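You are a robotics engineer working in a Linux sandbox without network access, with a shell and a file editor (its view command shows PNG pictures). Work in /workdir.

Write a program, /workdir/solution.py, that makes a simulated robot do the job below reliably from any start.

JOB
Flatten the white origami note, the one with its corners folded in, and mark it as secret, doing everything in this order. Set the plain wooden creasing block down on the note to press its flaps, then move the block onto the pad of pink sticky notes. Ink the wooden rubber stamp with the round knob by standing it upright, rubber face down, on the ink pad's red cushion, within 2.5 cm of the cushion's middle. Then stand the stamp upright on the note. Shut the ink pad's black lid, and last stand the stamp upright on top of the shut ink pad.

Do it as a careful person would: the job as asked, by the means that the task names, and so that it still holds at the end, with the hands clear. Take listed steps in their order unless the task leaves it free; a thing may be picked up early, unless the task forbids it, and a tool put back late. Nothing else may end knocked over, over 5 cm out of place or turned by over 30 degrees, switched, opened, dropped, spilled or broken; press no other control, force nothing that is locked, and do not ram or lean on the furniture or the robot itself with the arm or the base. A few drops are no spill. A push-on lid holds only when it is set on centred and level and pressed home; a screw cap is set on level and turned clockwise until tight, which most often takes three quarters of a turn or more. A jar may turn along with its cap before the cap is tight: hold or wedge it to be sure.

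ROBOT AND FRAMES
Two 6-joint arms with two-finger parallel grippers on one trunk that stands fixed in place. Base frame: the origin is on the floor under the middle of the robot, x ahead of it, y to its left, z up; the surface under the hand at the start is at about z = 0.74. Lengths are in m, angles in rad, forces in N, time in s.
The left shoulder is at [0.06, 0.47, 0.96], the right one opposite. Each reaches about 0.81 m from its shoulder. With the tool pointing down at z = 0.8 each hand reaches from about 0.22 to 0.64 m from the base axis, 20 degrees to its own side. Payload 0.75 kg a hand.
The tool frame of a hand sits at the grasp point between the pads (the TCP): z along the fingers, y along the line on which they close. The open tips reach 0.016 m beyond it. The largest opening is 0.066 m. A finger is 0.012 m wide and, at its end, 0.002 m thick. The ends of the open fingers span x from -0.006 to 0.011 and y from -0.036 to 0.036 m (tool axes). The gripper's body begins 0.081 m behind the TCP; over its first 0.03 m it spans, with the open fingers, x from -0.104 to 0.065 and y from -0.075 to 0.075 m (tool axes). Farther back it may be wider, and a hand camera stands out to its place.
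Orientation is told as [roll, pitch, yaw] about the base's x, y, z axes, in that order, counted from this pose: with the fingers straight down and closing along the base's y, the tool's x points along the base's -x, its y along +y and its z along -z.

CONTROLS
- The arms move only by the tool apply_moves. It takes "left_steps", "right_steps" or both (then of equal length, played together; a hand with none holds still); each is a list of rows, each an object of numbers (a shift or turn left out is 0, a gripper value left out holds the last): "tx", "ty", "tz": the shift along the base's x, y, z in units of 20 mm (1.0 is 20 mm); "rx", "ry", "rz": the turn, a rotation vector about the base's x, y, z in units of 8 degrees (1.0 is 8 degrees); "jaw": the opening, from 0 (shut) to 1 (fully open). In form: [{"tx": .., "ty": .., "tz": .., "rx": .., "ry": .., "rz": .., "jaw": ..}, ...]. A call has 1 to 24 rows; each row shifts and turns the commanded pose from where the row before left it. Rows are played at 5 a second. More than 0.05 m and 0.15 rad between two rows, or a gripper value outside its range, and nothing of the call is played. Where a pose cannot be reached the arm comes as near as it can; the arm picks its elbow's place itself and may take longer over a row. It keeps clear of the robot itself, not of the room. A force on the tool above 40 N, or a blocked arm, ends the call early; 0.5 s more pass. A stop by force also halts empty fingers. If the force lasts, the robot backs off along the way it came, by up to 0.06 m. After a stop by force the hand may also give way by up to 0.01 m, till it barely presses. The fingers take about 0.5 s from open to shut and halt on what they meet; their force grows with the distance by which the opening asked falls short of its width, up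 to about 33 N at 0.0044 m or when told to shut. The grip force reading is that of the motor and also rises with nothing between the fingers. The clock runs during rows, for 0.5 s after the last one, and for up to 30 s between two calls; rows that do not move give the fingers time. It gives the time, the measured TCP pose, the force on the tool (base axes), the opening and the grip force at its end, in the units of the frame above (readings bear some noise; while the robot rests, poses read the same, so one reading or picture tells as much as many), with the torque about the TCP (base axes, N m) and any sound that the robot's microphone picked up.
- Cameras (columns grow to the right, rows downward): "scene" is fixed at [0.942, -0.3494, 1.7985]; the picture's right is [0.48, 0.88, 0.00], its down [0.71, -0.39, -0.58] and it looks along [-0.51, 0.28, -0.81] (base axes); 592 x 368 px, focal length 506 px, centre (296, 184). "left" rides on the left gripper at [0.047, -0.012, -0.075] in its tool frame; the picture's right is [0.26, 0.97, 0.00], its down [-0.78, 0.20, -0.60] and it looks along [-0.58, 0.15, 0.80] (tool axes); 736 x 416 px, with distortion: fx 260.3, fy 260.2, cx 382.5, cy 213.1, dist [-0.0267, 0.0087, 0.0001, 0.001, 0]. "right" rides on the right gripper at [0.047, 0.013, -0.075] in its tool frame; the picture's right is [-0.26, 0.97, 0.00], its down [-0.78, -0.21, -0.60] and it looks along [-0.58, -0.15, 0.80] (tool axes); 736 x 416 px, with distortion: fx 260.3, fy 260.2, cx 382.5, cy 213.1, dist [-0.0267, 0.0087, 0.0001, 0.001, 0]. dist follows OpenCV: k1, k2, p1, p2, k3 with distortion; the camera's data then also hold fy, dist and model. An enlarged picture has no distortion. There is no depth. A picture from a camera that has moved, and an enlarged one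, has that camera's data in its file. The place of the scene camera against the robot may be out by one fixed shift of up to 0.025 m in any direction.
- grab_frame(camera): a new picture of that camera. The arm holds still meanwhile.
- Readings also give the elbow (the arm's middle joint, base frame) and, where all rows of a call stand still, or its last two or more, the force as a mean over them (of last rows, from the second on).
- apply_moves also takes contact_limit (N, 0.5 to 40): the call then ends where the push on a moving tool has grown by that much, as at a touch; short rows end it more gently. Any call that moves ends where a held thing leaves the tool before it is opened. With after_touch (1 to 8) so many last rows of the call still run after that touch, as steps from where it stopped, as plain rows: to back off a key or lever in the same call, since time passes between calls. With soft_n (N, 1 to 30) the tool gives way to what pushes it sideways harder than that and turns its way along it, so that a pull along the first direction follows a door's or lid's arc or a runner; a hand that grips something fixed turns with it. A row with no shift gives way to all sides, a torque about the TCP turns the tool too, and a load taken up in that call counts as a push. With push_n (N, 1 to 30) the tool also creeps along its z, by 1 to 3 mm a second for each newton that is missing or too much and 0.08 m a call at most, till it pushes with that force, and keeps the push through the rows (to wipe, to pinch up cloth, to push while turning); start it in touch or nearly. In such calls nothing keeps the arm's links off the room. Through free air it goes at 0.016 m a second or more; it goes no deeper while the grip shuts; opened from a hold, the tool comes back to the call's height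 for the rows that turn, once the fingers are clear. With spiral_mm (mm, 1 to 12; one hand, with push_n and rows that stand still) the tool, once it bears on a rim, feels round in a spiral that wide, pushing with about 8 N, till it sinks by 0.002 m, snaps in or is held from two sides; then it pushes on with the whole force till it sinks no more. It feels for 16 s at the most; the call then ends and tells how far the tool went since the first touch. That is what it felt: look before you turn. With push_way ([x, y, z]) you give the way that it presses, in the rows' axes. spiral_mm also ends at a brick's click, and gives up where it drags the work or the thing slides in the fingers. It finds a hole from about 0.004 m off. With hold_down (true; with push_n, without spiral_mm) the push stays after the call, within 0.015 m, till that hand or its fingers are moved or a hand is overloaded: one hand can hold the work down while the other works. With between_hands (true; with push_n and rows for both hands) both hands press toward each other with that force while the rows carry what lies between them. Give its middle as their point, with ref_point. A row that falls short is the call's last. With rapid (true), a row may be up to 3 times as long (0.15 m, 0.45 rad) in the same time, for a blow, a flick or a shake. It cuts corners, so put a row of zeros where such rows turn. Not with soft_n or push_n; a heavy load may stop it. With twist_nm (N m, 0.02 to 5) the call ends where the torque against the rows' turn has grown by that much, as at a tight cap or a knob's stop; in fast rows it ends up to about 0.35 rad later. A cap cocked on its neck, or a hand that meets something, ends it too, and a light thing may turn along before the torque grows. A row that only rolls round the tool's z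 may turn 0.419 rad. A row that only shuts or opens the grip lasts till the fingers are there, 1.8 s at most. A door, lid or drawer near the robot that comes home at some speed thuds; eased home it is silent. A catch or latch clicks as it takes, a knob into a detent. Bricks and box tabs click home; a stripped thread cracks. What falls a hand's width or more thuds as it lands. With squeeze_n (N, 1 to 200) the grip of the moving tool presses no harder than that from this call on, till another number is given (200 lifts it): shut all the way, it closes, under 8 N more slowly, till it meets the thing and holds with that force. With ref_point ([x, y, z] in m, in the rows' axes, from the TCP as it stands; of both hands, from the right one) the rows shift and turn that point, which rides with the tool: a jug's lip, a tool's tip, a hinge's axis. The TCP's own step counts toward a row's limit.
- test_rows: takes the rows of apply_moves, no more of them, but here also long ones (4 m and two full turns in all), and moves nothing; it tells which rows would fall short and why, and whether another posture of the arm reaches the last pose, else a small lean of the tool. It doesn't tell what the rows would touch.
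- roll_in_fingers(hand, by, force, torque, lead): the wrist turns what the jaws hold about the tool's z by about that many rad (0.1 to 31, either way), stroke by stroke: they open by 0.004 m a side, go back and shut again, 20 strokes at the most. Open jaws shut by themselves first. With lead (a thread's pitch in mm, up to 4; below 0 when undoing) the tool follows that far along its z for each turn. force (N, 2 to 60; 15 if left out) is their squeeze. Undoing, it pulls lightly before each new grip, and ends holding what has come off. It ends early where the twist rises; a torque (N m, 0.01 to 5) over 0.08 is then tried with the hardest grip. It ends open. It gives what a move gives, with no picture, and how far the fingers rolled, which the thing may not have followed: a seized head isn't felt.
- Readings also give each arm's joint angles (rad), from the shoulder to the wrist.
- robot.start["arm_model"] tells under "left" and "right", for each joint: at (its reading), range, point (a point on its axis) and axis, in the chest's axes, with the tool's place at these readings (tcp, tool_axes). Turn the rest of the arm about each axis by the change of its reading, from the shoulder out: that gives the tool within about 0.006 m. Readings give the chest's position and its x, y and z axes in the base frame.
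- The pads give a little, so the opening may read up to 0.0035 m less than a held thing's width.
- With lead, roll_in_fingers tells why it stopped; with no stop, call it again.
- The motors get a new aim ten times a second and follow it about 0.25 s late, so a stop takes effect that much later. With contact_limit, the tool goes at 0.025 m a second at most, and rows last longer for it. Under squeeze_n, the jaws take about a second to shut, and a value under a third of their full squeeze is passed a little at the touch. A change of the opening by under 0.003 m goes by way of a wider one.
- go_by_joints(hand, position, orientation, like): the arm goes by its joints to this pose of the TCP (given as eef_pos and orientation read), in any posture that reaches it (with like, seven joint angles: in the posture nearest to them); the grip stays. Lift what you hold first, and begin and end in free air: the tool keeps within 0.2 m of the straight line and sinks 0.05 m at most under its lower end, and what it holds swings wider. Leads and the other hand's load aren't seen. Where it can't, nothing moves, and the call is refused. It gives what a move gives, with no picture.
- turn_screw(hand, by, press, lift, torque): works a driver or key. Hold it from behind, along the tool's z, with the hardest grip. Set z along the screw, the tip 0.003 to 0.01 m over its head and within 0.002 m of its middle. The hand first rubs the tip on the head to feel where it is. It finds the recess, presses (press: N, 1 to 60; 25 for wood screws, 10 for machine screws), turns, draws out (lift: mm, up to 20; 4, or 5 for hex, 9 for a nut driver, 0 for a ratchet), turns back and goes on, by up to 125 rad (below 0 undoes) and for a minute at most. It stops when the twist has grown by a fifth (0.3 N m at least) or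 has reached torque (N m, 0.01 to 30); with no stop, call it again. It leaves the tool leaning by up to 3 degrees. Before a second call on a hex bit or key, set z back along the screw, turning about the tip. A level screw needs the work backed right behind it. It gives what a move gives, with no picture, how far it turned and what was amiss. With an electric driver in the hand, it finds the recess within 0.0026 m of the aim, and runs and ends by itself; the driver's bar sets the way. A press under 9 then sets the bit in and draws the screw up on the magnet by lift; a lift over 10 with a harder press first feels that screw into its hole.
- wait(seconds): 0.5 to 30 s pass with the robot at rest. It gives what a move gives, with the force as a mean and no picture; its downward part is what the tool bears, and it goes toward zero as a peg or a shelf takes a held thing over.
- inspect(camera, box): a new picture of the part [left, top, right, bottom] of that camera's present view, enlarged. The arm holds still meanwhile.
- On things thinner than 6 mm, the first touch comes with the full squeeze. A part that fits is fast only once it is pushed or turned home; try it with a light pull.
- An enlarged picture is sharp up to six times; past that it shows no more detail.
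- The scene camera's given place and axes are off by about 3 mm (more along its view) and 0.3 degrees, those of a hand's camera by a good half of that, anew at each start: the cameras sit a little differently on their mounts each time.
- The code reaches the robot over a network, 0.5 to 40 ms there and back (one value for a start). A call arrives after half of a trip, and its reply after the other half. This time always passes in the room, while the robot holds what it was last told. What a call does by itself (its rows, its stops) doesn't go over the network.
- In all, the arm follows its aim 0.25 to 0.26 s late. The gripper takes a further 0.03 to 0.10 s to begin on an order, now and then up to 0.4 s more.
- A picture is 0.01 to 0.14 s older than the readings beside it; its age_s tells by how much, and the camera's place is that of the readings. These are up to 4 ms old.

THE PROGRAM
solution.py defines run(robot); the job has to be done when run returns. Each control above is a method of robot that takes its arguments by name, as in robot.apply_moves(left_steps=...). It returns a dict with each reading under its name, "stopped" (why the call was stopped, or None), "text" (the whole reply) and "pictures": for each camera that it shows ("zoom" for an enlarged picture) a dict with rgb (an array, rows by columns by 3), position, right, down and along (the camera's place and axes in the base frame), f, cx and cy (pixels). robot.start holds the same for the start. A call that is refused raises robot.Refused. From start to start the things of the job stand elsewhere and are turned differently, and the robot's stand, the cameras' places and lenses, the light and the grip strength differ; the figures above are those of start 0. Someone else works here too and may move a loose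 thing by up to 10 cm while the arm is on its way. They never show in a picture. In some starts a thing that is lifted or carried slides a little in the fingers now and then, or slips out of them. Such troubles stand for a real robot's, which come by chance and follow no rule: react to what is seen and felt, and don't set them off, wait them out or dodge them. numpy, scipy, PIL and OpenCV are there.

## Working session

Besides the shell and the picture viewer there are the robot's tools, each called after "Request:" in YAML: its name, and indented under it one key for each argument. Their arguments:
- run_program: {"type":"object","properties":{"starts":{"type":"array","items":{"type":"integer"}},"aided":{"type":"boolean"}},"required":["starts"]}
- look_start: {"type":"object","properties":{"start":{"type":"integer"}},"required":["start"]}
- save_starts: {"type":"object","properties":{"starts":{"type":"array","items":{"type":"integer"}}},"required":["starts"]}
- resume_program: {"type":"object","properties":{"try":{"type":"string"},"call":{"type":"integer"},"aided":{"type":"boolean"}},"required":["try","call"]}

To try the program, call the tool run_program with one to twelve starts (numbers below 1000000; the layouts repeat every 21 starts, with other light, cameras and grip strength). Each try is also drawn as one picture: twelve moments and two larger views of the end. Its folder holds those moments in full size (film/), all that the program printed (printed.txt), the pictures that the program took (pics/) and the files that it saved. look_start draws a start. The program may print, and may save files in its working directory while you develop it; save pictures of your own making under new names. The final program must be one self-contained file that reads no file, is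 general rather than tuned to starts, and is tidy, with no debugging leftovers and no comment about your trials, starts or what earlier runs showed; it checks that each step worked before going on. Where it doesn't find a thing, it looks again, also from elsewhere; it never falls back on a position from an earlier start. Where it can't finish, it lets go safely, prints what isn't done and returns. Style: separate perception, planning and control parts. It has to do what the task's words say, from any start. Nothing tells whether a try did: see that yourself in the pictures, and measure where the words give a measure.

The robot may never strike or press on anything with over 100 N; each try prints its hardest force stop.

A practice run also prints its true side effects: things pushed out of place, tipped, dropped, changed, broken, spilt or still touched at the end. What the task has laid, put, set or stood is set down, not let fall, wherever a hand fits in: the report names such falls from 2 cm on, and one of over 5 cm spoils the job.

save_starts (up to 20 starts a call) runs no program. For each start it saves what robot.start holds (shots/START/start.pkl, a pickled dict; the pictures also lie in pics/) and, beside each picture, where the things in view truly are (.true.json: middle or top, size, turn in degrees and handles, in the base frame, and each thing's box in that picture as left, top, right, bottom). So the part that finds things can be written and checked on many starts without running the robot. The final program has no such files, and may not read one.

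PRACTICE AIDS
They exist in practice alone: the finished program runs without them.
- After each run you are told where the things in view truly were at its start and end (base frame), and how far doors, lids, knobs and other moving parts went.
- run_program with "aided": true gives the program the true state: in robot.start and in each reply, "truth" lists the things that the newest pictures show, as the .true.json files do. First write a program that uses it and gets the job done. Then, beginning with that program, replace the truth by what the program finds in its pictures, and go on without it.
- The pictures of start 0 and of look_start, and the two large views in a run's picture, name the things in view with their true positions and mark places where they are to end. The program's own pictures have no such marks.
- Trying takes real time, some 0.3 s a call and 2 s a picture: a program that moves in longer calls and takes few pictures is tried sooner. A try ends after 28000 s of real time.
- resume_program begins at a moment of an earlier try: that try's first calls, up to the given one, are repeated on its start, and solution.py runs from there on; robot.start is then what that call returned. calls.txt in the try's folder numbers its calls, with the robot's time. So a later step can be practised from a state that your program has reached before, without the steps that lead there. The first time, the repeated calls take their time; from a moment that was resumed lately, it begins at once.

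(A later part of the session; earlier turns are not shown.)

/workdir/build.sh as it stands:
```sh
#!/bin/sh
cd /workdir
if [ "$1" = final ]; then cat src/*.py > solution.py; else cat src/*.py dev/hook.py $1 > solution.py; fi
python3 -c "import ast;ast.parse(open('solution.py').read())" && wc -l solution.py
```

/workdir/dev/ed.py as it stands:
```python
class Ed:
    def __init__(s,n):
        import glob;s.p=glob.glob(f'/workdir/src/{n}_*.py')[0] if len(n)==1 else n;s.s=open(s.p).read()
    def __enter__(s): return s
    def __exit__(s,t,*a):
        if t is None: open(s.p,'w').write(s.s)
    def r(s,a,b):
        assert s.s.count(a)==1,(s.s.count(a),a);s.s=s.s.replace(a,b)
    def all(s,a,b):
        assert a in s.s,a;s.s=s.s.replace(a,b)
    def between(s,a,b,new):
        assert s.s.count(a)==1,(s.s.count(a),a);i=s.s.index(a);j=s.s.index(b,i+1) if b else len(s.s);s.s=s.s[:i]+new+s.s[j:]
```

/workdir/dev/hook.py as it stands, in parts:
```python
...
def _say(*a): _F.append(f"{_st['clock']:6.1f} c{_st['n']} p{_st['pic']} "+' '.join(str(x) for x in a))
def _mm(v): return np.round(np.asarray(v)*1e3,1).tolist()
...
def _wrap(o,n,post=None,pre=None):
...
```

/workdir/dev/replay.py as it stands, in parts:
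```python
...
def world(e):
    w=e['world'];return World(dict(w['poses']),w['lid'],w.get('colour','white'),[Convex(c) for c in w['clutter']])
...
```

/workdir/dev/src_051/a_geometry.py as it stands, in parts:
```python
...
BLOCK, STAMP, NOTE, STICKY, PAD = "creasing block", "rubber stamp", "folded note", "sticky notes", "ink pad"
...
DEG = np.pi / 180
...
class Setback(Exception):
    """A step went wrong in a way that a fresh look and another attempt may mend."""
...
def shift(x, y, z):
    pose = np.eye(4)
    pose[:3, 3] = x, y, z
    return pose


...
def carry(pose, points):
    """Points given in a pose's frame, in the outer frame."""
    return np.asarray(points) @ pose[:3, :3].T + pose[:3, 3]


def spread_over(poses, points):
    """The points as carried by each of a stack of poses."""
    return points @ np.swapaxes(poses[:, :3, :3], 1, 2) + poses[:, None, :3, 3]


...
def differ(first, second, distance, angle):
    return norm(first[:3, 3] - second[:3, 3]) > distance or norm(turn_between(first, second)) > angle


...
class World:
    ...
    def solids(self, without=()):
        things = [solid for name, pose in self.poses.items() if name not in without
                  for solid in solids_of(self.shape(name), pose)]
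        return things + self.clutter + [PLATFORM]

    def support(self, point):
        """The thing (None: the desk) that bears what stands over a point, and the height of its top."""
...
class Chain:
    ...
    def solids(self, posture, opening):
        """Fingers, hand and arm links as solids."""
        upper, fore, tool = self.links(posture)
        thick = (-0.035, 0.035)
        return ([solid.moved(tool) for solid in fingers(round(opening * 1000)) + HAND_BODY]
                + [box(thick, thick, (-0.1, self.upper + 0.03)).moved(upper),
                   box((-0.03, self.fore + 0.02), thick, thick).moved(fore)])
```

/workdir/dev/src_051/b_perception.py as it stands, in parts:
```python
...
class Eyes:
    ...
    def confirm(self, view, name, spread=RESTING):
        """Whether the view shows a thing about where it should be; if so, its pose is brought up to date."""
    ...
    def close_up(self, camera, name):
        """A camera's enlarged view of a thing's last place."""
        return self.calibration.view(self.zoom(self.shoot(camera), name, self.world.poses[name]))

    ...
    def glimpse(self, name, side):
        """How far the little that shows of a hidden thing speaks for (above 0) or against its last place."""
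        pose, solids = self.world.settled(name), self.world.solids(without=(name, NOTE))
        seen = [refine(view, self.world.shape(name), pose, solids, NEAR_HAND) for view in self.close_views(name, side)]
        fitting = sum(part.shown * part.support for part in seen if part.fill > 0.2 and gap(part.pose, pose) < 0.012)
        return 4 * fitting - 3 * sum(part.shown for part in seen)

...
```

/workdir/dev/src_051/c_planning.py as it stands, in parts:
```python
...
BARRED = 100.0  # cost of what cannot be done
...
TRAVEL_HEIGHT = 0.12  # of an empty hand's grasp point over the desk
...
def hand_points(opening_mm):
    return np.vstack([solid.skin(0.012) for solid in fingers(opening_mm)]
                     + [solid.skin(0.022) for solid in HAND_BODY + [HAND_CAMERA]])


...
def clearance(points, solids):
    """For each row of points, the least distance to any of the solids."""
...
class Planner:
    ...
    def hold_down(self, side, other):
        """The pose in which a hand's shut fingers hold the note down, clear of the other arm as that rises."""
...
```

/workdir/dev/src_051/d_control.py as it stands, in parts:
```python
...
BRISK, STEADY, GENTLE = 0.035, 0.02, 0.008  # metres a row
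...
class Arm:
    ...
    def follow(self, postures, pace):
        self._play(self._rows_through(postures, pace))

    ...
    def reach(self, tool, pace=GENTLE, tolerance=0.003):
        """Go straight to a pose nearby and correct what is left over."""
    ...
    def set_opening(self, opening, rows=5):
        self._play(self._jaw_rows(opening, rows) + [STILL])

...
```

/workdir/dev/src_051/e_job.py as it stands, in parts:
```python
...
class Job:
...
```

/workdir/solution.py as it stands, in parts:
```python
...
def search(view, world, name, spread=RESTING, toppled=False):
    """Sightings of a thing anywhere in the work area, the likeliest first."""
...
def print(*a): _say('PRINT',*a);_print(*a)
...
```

```bash
cd /workdir; cat > /tmp/e1.py <<'E'
import sys
sys.path.insert(0,'dev')
from ed import Ed
with Ed('d') as e:
    e.r('''        """Go straight to a pose nearby and correct what is left over."""
        for _ in range(4):
            if not differ(self.tool, tool, tolerance, 1.5 * DEG):
                break
''','''        """Go straight to a pose nearby and correct what is left over; gives whether the hand got there readily."""
        for _ in range(4):
            if not differ(self.tool, tool, tolerance, 1.5 * DEG):
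                return True
''')
    e.r('''                raise Setback(f"the {self.side} hand falls short of where it should go")
''','''                raise Setback(f"the {self.side} hand falls short of where it should go")
        return False
''')
with Ed('e') as e:
    e.r('''        arm.reach(origin @ grasp)
''','''        tool = origin @ grasp
        if not arm.reach(tool) and arm.tool[Z, 3] > tool[Z, 3] + 0.002:
            raise Setback(f"the fingers are held up above the {name}")
''')
    e.r('''        if name == STAMP and self.world.support(origin[:3, 3])[0] == NOTE and self.eyes.glimpse(NOTE, arm.side) < -0.25:
''','''        if name == STAMP and self.world.support(origin[:3, 3])[0] == NOTE and not self.eyes.note_lies_flat(arm.side):
''')
    e.r('''        tool = self.planner.hold_down(helper.side, arm)
        if tool is not None:
            helper.set_opening(0.002, rows=2)
            helper.follow(self.planner.route(helper.side, shift(0, 0, 0.04) @ tool), STEADY)
''','''        helper.set_opening(0.002, rows=2)
        tool, route = self.planner.hold_down(helper.side, arm)
        if tool is not None:
            helper.follow(route, STEADY)
''')
with Ed('b') as e:
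    e.r('''    def review(self):
''','''    def note_lies_flat(self, side):
        """Whether the note is on the desk, at its last place or shifted a little, rather than hanging from a hand."""
        known = self.world.poses[NOTE]
        if self.glimpse(NOTE, side) > -0.25:
            return True
        if self.confirm(self.close_up("scene", NOTE), NOTE) and self.glimpse(NOTE, side) > -0.25:
            return True
        self.world.poses[NOTE] = known
        return False

    def review(self):
''')
with Ed('c') as e:
    e.r('''        """The pose in which a hand's shut fingers hold the note down, clear of the other arm as that rises."""
''','''        """A pose, and the route to it, in which shut fingers hold the note down while the other arm rises."""
''')
    e.r('''        return tools[costs.argmin()] if costs.min() < BARRED else None
''','''        for index in np.argsort(costs)[:min(4, (costs < BARRED).sum())]:
            with suppress(Setback):
                return tools[index], self.route(side, shift(0, 0, 0.04) @ tools[index])
        return None, None
''')
E
python3 /tmp/e1.py; sed -n 1,30p src/a_geometry.py
```

```text
"""Press the origami note flat, stamp it and put block and stamp away.

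Parts: geometry and shapes, kinematics, perception, planning, control, and the job itself.
Poses are 4 x 4 matrices in the base frame; lengths are in m, angles in rad.
"""
from dataclasses import dataclass, field, replace
from functools import cached_property, lru_cache, partial
from itertools import product

import cv2
import numpy as np
from numpy.linalg import inv, norm
from scipy.optimize import least_squares
from scipy.spatial import ConvexHull
from scipy.spatial.transform import Rotation

BLOCK, STAMP, NOTE, STICKY, PAD = "creasing block", "rubber stamp", "folded note", "sticky notes", "ink pad"
POT = "pencil pot"
THINGS = (NOTE, PAD, STICKY, STAMP, BLOCK)
DESK_Z = 0.74
WORK_AREA = ((0.17, 0.76), (-0.52, 0.40))
DEG = np.pi / 180
X, Y, Z = 0, 1, 2


class Setback(Exception):
    """A step went wrong in a way that a fresh look and another attempt may mend."""


class Impossible(Exception):
```

```bash
cd /workdir; cat > /tmp/e2.py <<'E'
import sys
sys.path.insert(0,'dev')
from ed import Ed
with Ed('a') as e:
    e.r('from dataclasses import','from contextlib import suppress\nfrom dataclasses import')
with Ed('c') as e:
    e.r('''        room = clearance(spread_over(tools, hand_points(0)), self.world.solids(without=(NOTE,)) + rising)
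''','''        points = np.hstack([spread_over(tools, hand_points(0)) + [0, 0, rise] for rise in (0, TRAVEL_HEIGHT - 0.02)])
        room = clearance(points, self.world.solids(without=(NOTE,)) + rising)
''')
E
python3 /tmp/e2.py
cat > dev/x_peel.py <<'E'
_steps=Job.steps
def _s(s):
    s.world.note_colour='inked'
    if s.rig.robot.start['clock']>250: s.world.lid_angle=0.0
    return [_steps(s)[i] for i in (0,6)]
Job.steps=_s
_wrap(Planner,'hold_down',lambda r,c,s,*a:_say('PIN',None if r[0] is None else (_mm(carry(inv(s.world.poses[NOTE]),r[0][:3,3])),np.round(r[0][:3,2],2))))
E
./build.sh dev/x_peel.py; grep -n "GLIMPSE\|PIN\|PRINT" runs/049_start143/trace.txt runs/050_start88/trace.txt
```

```text
2070 solution.py
runs/049_start143/trace.txt:38: 329.2 c47 p31 GLIMPSE ('folded note', 'left') -1.82
runs/049_start143/trace.txt:41: 331.0 c49 p32 PIN ([-115.0, -34.2, 16.1], array([-0.56,  0.13, -0.82]))
runs/050_start88/trace.txt:45: 224.4 c52 p34 GLIMPSE ('folded note', 'left') -2.11
runs/050_start88/trace.txt:49: 227.6 c55 p35 PIN ([-94.1, -29.7, 15.3], array([-0.07,  0.63, -0.77]))
```

Request:
resume_program:
  try: "042_start143"
  call: 245
  aided: true

```text
start 143: the program ran to its end; ended at 379 s after 81 calls; force stops 0; side effects: none; picture: runs/052_start143/film.png
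truly, at the start (base frame, m): creasing block middle [0.464, -0.287, 0.752], turned 177.0 degrees; folded note middle [0.319, -0.064, 0.744], its own corners [[0.331, -0.032, 0.761], [0.314, -0.098, 0.76], [0.292, -0.202, 0.752], [0.362, 0.069, 0.751]], 58% lying open; sticky notes middle [0.349, 0.19, 0.745], turned 89.0 degrees; rubber stamp middle [0.584, -0.163, 0.777], turned -135.0 degrees; ink pad middle [0.559, 0.046, 0.746], turned -30.0 degrees; ink pad lid middle [0.584, 0.089, 0.784], turned to 100.1 degrees (shut 0.0, open 178.0); pencil middle [0.402, -0.346, 0.827], turned -134.0 degrees; colored pencil middle [0.396, -0.352, 0.826], turned -135.0 degrees; colored pencil middle [0.39, -0.357, 0.827], turned -136.0 degrees; pencil pot middle [0.383, -0.339, 0.788], turned -135.0 degrees; eraser middle [0.354, -0.372, 0.749], turned -79.0 degrees; tape spool middle [0.333, -0.42, 0.784], turned -65.0 degrees; tape roll middle [0.331, -0.416, 0.783], turned -65.0 degrees; tape dispenser middle [0.332, -0.419, 0.768], turned -65.0 degrees; pen cap middle [0.286, -0.415, 0.745], turned 157.0 degrees; letter sheet middle [0.668, 0.357, 0.74], its own corners [[0.637, 0.531, 0.74], [0.492, 0.37, 0.74], [0.7, 0.183, 0.74], [0.844, 0.344, 0.74]], 100% lying open
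truly, at the end (base frame, m): creasing block middle [0.35, 0.19, 0.762], turned -90.0 degrees; folded note middle [0.308, -0.043, 0.745], its own corners [[0.323, -0.012, 0.758], [0.302, -0.076, 0.76], [0.273, -0.177, 0.751], [0.352, 0.086, 0.756]], 58% lying open; sticky notes middle [0.356, 0.189, 0.745], turned 89.0 degrees; rubber stamp middle [0.56, 0.046, 0.794], turned -30.0 degrees; ink pad middle [0.562, 0.045, 0.746], turned -30.0 degrees; ink pad lid middle [0.561, 0.045, 0.755], turned to -0.0 degrees (shut 0.0, open 178.0); tape spool middle [0.333, -0.42, 0.784], turned -65.0 degrees; tape roll middle [0.331, -0.416, 0.783], turned -65.0 degrees; colored pencil middle [0.39, -0.357, 0.827], turned -136.0 degrees; colored pencil middle [0.396, -0.352, 0.826], turned -135.0 degrees; pencil middle [0.402, -0.346, 0.827], turned -134.0 degrees; tape dispenser middle [0.332, -0.419, 0.768], turned -65.0 degrees; black pen middle [0.263, -0.469, 0.745], turned 157.0 degrees; pencil pot middle [0.383, -0.339, 0.788], turned -135.0 degrees; pen cap middle [0.286, -0.415, 0.745], turned 157.0 degrees; used-up tape core middle [0.272, -0.583, 0.749], turned -135.0 degrees
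truly, parts that move: ink pad lid turns from 0 (shut) to 178 (open) degrees: 100.1 at the start, -0 to 100.1 on the way, -0 at the end
```

Request:
resume_program:
  try: "047_start88"
  call: 147
  aided: true

```text
start 88: the program ran to its end; ended at 270 s after 86 calls; force stops 0; side effects: none; picture: runs/053_start88/film.png
truly, at the start (base frame, m): creasing block middle [0.495, -0.304, 0.752], turned 77.0 degrees; folded note middle [0.283, -0.1, 0.744], its own corners [[0.296, -0.068, 0.761], [0.279, -0.134, 0.76], [0.257, -0.237, 0.752], [0.327, 0.033, 0.751]], 58% lying open; sticky notes middle [0.25, 0.095, 0.745], turned 8.0 degrees; rubber stamp middle [0.478, -0.222, 0.777], turned -135.0 degrees; ink pad middle [0.432, 0.074, 0.746], turned -102.0 degrees; ink pad lid middle [0.481, 0.064, 0.784], turned to 100.1 degrees (shut 0.0, open 178.0); pencil middle [0.366, -0.381, 0.827], turned -134.0 degrees; colored pencil middle [0.361, -0.387, 0.826], turned -135.0 degrees; colored pencil middle [0.355, -0.393, 0.827], turned -136.0 degrees; pencil pot middle [0.348, -0.374, 0.788], turned -135.0 degrees; eraser middle [0.319, -0.407, 0.749], turned -79.0 degrees; tape spool middle [0.298, -0.455, 0.784], turned -65.0 degrees; tape roll middle [0.296, -0.451, 0.783], turned -65.0 degrees; tape dispenser middle [0.297, -0.455, 0.768], turned -65.0 degrees; pen cap middle [0.251, -0.45, 0.745], turned 157.0 degrees
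truly, at the end (base frame, m): creasing block middle [0.495, -0.304, 0.752], turned 77.0 degrees; folded note middle [0.297, -0.094, 0.747], its own corners [[0.308, -0.063, 0.758], [0.296, -0.128, 0.759], [0.28, -0.23, 0.768], [0.329, 0.039, 0.75]], 58% lying open; sticky notes middle [0.25, 0.095, 0.745], turned 8.0 degrees; rubber stamp middle [0.434, 0.074, 0.79], turned -102.0 degrees; ink pad middle [0.434, 0.074, 0.746], turned -102.0 degrees; ink pad lid middle [0.483, 0.064, 0.784], turned to 100.2 degrees (shut 0.0, open 178.0); colored pencil middle [0.355, -0.393, 0.827], turned -136.0 degrees; colored pencil middle [0.361, -0.387, 0.826], turned -135.0 degrees; pencil middle [0.366, -0.381, 0.827], turned -134.0 degrees; pencil pot middle [0.348, -0.374, 0.788], turned -135.0 degrees; tape spool middle [0.298, -0.455, 0.784], turned -65.0 degrees; tape roll middle [0.296, -0.451, 0.783], turned -65.0 degrees; tape dispenser middle [0.297, -0.455, 0.768], turned -65.0 degrees; eraser middle [0.319, -0.407, 0.749], turned -79.0 degrees; black pen middle [0.228, -0.505, 0.745], turned 157.0 degrees; letter sheet middle [0.633, 0.322, 0.74], its own corners [[0.601, 0.495, 0.74], [0.457, 0.335, 0.74], [0.664, 0.148, 0.74], [0.809, 0.308, 0.74]], 100% lying open
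truly, parts that move: ink pad lid turns from 0 (shut) to 178 (open) degrees: 100.1 at the start, 100.1 to 100.2 on the way, 100.2 at the end; crayon case lid turns from 0 (shut) to 115 (open) degrees: -0 at the start, -0 to -0 on the way, -0 at the end
```

```bash
cd /workdir; grep -n -A1 "GLIMPSE\|PIN\|PRINT" runs/052_start143/trace.txt runs/053_start88/trace.txt | cut -c1-200; sed -n 228,236p runs/051_start126/calls.txt | cut -c1-150
```

```text
runs/052_start143/trace.txt:39: 333.6 c48 p31 GLIMPSE ('folded note', 'left') -2.04
runs/052_start143/trace.txt-40- 333.6 c50 p33    track (33, 'sceneZ')  note 0.58 (s0.53 f0.60 v0.83) err [-19.4, 7.7, -0.0] yaw 6 lean 0/None   UNSURE
--
runs/052_start143/trace.txt:44: 337.6 c53 p34 PIN ([-119.6, -32.9, 16.1], array([-0.42,  0.39, -0.82]))
runs/052_start143/trace.txt-45- 343.4 c54 p34     mv r by [-30.8, 327.5, -204.6] miss [-0.2, 2.7, 1.1] 0.5 z 57.2 F [2.8, 1.5, 5.5] op 1.6
--
runs/053_start88/trace.txt:42: 220.1 c50 p34 GLIMPSE ('folded note', 'left') -2.51
runs/053_start88/trace.txt-43- 220.1 c52 p36    track (36, 'sceneZ')  note 0.71 (s0.65 f0.62 v0.91) err [-0.2, 0.5, -0.0] yaw -0 lean 0/None   UNSURE
--
runs/053_start88/trace.txt:48: 225.1 c56 p37 PIN ([-93.6, -30.5, 15.3], array([-0.15,  0.62, -0.77]))
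runs/053_start88/trace.txt-49- 231.1 c57 p37     mv r by [-69.8, 228.9, -211.1] miss [-2.5, -2.1, -7.0] 0.8 z 48.3 F [1.6, -0.4, 5.4] op 2.1
228 270.2 s apply_moves
229 271.5 s apply_moves
230 273.5 s apply_moves
231 273.5 s grab_frame
232 273.7 s grab_frame
233 273.8 s inspect
234 273.8 s grab_frame
235 275.9 s apply_moves
236 276.0 s grab_frame
```

```bash
cd /workdir; ./build.sh
```

```text
2063 solution.py
```

Request:
run_program:
  starts: [126,63]
  aided: true

```text
start 126: the program ran to its end; ended at 288 s after 263 calls; force stops 0; side effects: none; picture: runs/054_start126/film.png
truly, at the start (base frame, m): creasing block middle [0.469, -0.259, 0.752], turned 123.0 degrees; folded note middle [0.319, -0.135, 0.744], its own corners [[0.331, -0.103, 0.761], [0.314, -0.169, 0.76], [0.292, -0.272, 0.752], [0.362, -0.002, 0.751]], 58% lying open; sticky notes middle [0.4, 0.11, 0.745], turned 53.0 degrees; rubber stamp middle [0.525, -0.189, 0.777], turned -135.0 degrees; ink pad middle [0.53, 0.068, 0.746], turned -11.0 degrees; ink pad lid middle [0.54, 0.117, 0.784], turned to 100.1 degrees (shut 0.0, open 178.0); pencil middle [0.402, -0.417, 0.827], turned -134.0 degrees; colored pencil middle [0.396, -0.422, 0.826], turned -135.0 degrees; colored pencil middle [0.39, -0.428, 0.827], turned -136.0 degrees; pencil pot middle [0.383, -0.409, 0.788], turned -135.0 degrees; eraser middle [0.354, -0.443, 0.749], turned -79.0 degrees; tape spool middle [0.333, -0.491, 0.784], turned -65.0 degrees; tape roll middle [0.332, -0.487, 0.783], turned -65.0 degrees; tape dispenser middle [0.333, -0.49, 0.768], turned -65.0 degrees; pen cap middle [0.286, -0.486, 0.745], turned 157.0 degrees
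truly, at the end (base frame, m): creasing block middle [0.402, 0.111, 0.762], turned -142.0 degrees; folded note middle [0.323, -0.124, 0.744], its own corners [[0.335, -0.092, 0.761], [0.321, -0.159, 0.76], [0.303, -0.263, 0.752], [0.361, 0.01, 0.751]], 59% lying open; sticky notes middle [0.4, 0.11, 0.745], turned 53.0 degrees; rubber stamp middle [0.528, 0.068, 0.794], turned -28.0 degrees; ink pad middle [0.532, 0.066, 0.746], turned -12.0 degrees; ink pad lid middle [0.532, 0.066, 0.755], turned to -0.0 degrees (shut 0.0, open 178.0); tape spool middle [0.333, -0.491, 0.784], turned -65.0 degrees; tape roll middle [0.332, -0.487, 0.783], turned -65.0 degrees; colored pencil middle [0.39, -0.428, 0.827], turned -136.0 degrees; colored pencil middle [0.396, -0.422, 0.826], turned -135.0 degrees; pencil middle [0.402, -0.417, 0.827], turned -134.0 degrees; tape dispenser middle [0.333, -0.49, 0.768], turned -65.0 degrees; black pen middle [0.263, -0.54, 0.745], turned 157.0 degrees; used-up tape core middle [0.272, -0.654, 0.749], turned -135.0 degrees; pencil pot middle [0.383, -0.409, 0.788], turned -135.0 degrees; eraser middle [0.354, -0.443, 0.749], turned -79.0 degrees
truly, parts that move: ink pad lid turns from 0 (shut) to 178 (open) degrees: 100.1 at the start, -0 to 100.1 on the way, -0 at the end; crayon case lid turns from 0 (shut) to 115 (open) degrees: -0 at the start, -0 to -0 on the way, -0 at the end; hole punch lever turns from 0 (shut) to 27 (open) degrees: -0 at the start, -0 to -0 on the way, -0 at the end
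Trying again, as the creasing block has moved.

start 63: the program ran to its end; ended at 280 s after 232 calls; force stops 0; side effects: none; picture: runs/054_start63/film.png
truly, at the start (base frame, m): creasing block middle [0.469, -0.259, 0.752], turned 123.0 degrees; folded note middle [0.319, -0.135, 0.744], its own corners [[0.331, -0.103, 0.761], [0.314, -0.169, 0.76], [0.292, -0.272, 0.752], [0.362, -0.002, 0.751]], 58% lying open; sticky notes middle [0.4, 0.11, 0.745], turned 53.0 degrees; rubber stamp middle [0.525, -0.189, 0.777], turned -135.0 degrees; ink pad middle [0.53, 0.068, 0.746], turned -11.0 degrees; ink pad lid middle [0.54, 0.117, 0.784], turned to 100.1 degrees (shut 0.0, open 178.0); pencil middle [0.402, -0.417, 0.827], turned -134.0 degrees; colored pencil middle [0.396, -0.422, 0.826], turned -135.0 degrees; colored pencil middle [0.39, -0.428, 0.827], turned -136.0 degrees; pencil pot middle [0.383, -0.409, 0.788], turned -135.0 degrees; eraser middle [0.354, -0.443, 0.749], turned -79.0 degrees; tape spool middle [0.333, -0.491, 0.784], turned -65.0 degrees; tape roll middle [0.332, -0.487, 0.783], turned -65.0 degrees; tape dispenser middle [0.333, -0.49, 0.768], turned -65.0 degrees; pen cap middle [0.286, -0.486, 0.745], turned 157.0 degrees; letter sheet middle [0.668, 0.287, 0.74], its own corners [[0.637, 0.46, 0.74], [0.492, 0.3, 0.74], [0.7, 0.113, 0.74], [0.844, 0.273, 0.74]], 100% lying open
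truly, at the end (base frame, m): creasing block middle [0.399, 0.111, 0.762], turned 55.0 degrees; folded note middle [0.313, -0.13, 0.744], its own corners [[0.325, -0.098, 0.761], [0.309, -0.164, 0.76], [0.288, -0.268, 0.752], [0.355, 0.004, 0.751]], 58% lying open; sticky notes middle [0.4, 0.11, 0.745], turned 53.0 degrees; rubber stamp middle [0.535, 0.07, 0.794], turned -11.0 degrees; ink pad middle [0.531, 0.068, 0.746], turned -11.0 degrees; ink pad lid middle [0.53, 0.067, 0.755], turned to -0.0 degrees (shut 0.0, open 178.0); tape spool middle [0.333, -0.491, 0.784], turned -65.0 degrees; tape roll middle [0.332, -0.487, 0.783], turned -65.0 degrees; colored pencil middle [0.39, -0.428, 0.827], turned -136.0 degrees; colored pencil middle [0.396, -0.422, 0.826], turned -135.0 degrees; pencil middle [0.402, -0.417, 0.827], turned -134.0 degrees; tape dispenser middle [0.333, -0.49, 0.768], turned -65.0 degrees; black pen middle [0.263, -0.54, 0.745], turned 157.0 degrees; used-up tape core middle [0.272, -0.654, 0.749], turned -135.0 degrees; pen cap middle [0.286, -0.486, 0.745], turned 157.0 degrees; pencil pot middle [0.383, -0.409, 0.788], turned -135.0 degrees
truly, parts that move: ink pad lid turns from 0 (shut) to 178 (open) degrees: 100.1 at the start, -0 to 100.1 on the way, -0 at the end; crayon case lid turns from 0 (shut) to 115 (open) degrees: -0 at the start, -0 to -0 on the way, -0 at the end; hole punch lever turns from 0 (shut) to 27 (open) degrees: -0 at the start, -0 to -0 on the way, -0 at the end
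```

```bash
cd /workdir; grep -h "GLIMPSE\|PIN\|PRINT\|HOOK" runs/054_*/trace.txt | cut -c1-160; ./build.sh final; awk 'length>120' solution.py; python3 -m pyflakes solution.py 2>&1 | head; cp solution.py dev/final_055.py; rm -rf dev/src_055; cp -r src dev/src_055
python3 - <<'E'
import ast,re
s=open('solution.py').read()
t=ast.parse(s)
names=set()
for n in ast.walk(t):
    if isinstance(n,(ast.FunctionDef,ast.ClassDef)): names.add(n.name)
    if isinstance(n,ast.Name) and isinstance(n.ctx,ast.Store): names.add(n.id)
    if isinstance(n,ast.alias): names.add(n.asname or n.name)
    if isinstance(n,ast.arg): names.add(n.arg)
print([n for n in names if len(re.findall(r'\b'+n+r'\b',s))<2])
print([l for l in s.split('\n') if re.search(r'truth|trial|start \d|debug|open\(|pickle|earlier run',l)])
E
```

```text
  52.5 c36 p24 PRINT Trying again, as the creasing block has moved.
 262.3 c231 p116 GLIMPSE ('folded note', 'left') 0.73
 253.9 c200 p90 GLIMPSE ('folded note', 'left') 0.7
1977 solution.py
python3.13: No module named pyflakes
['run']
[]
```

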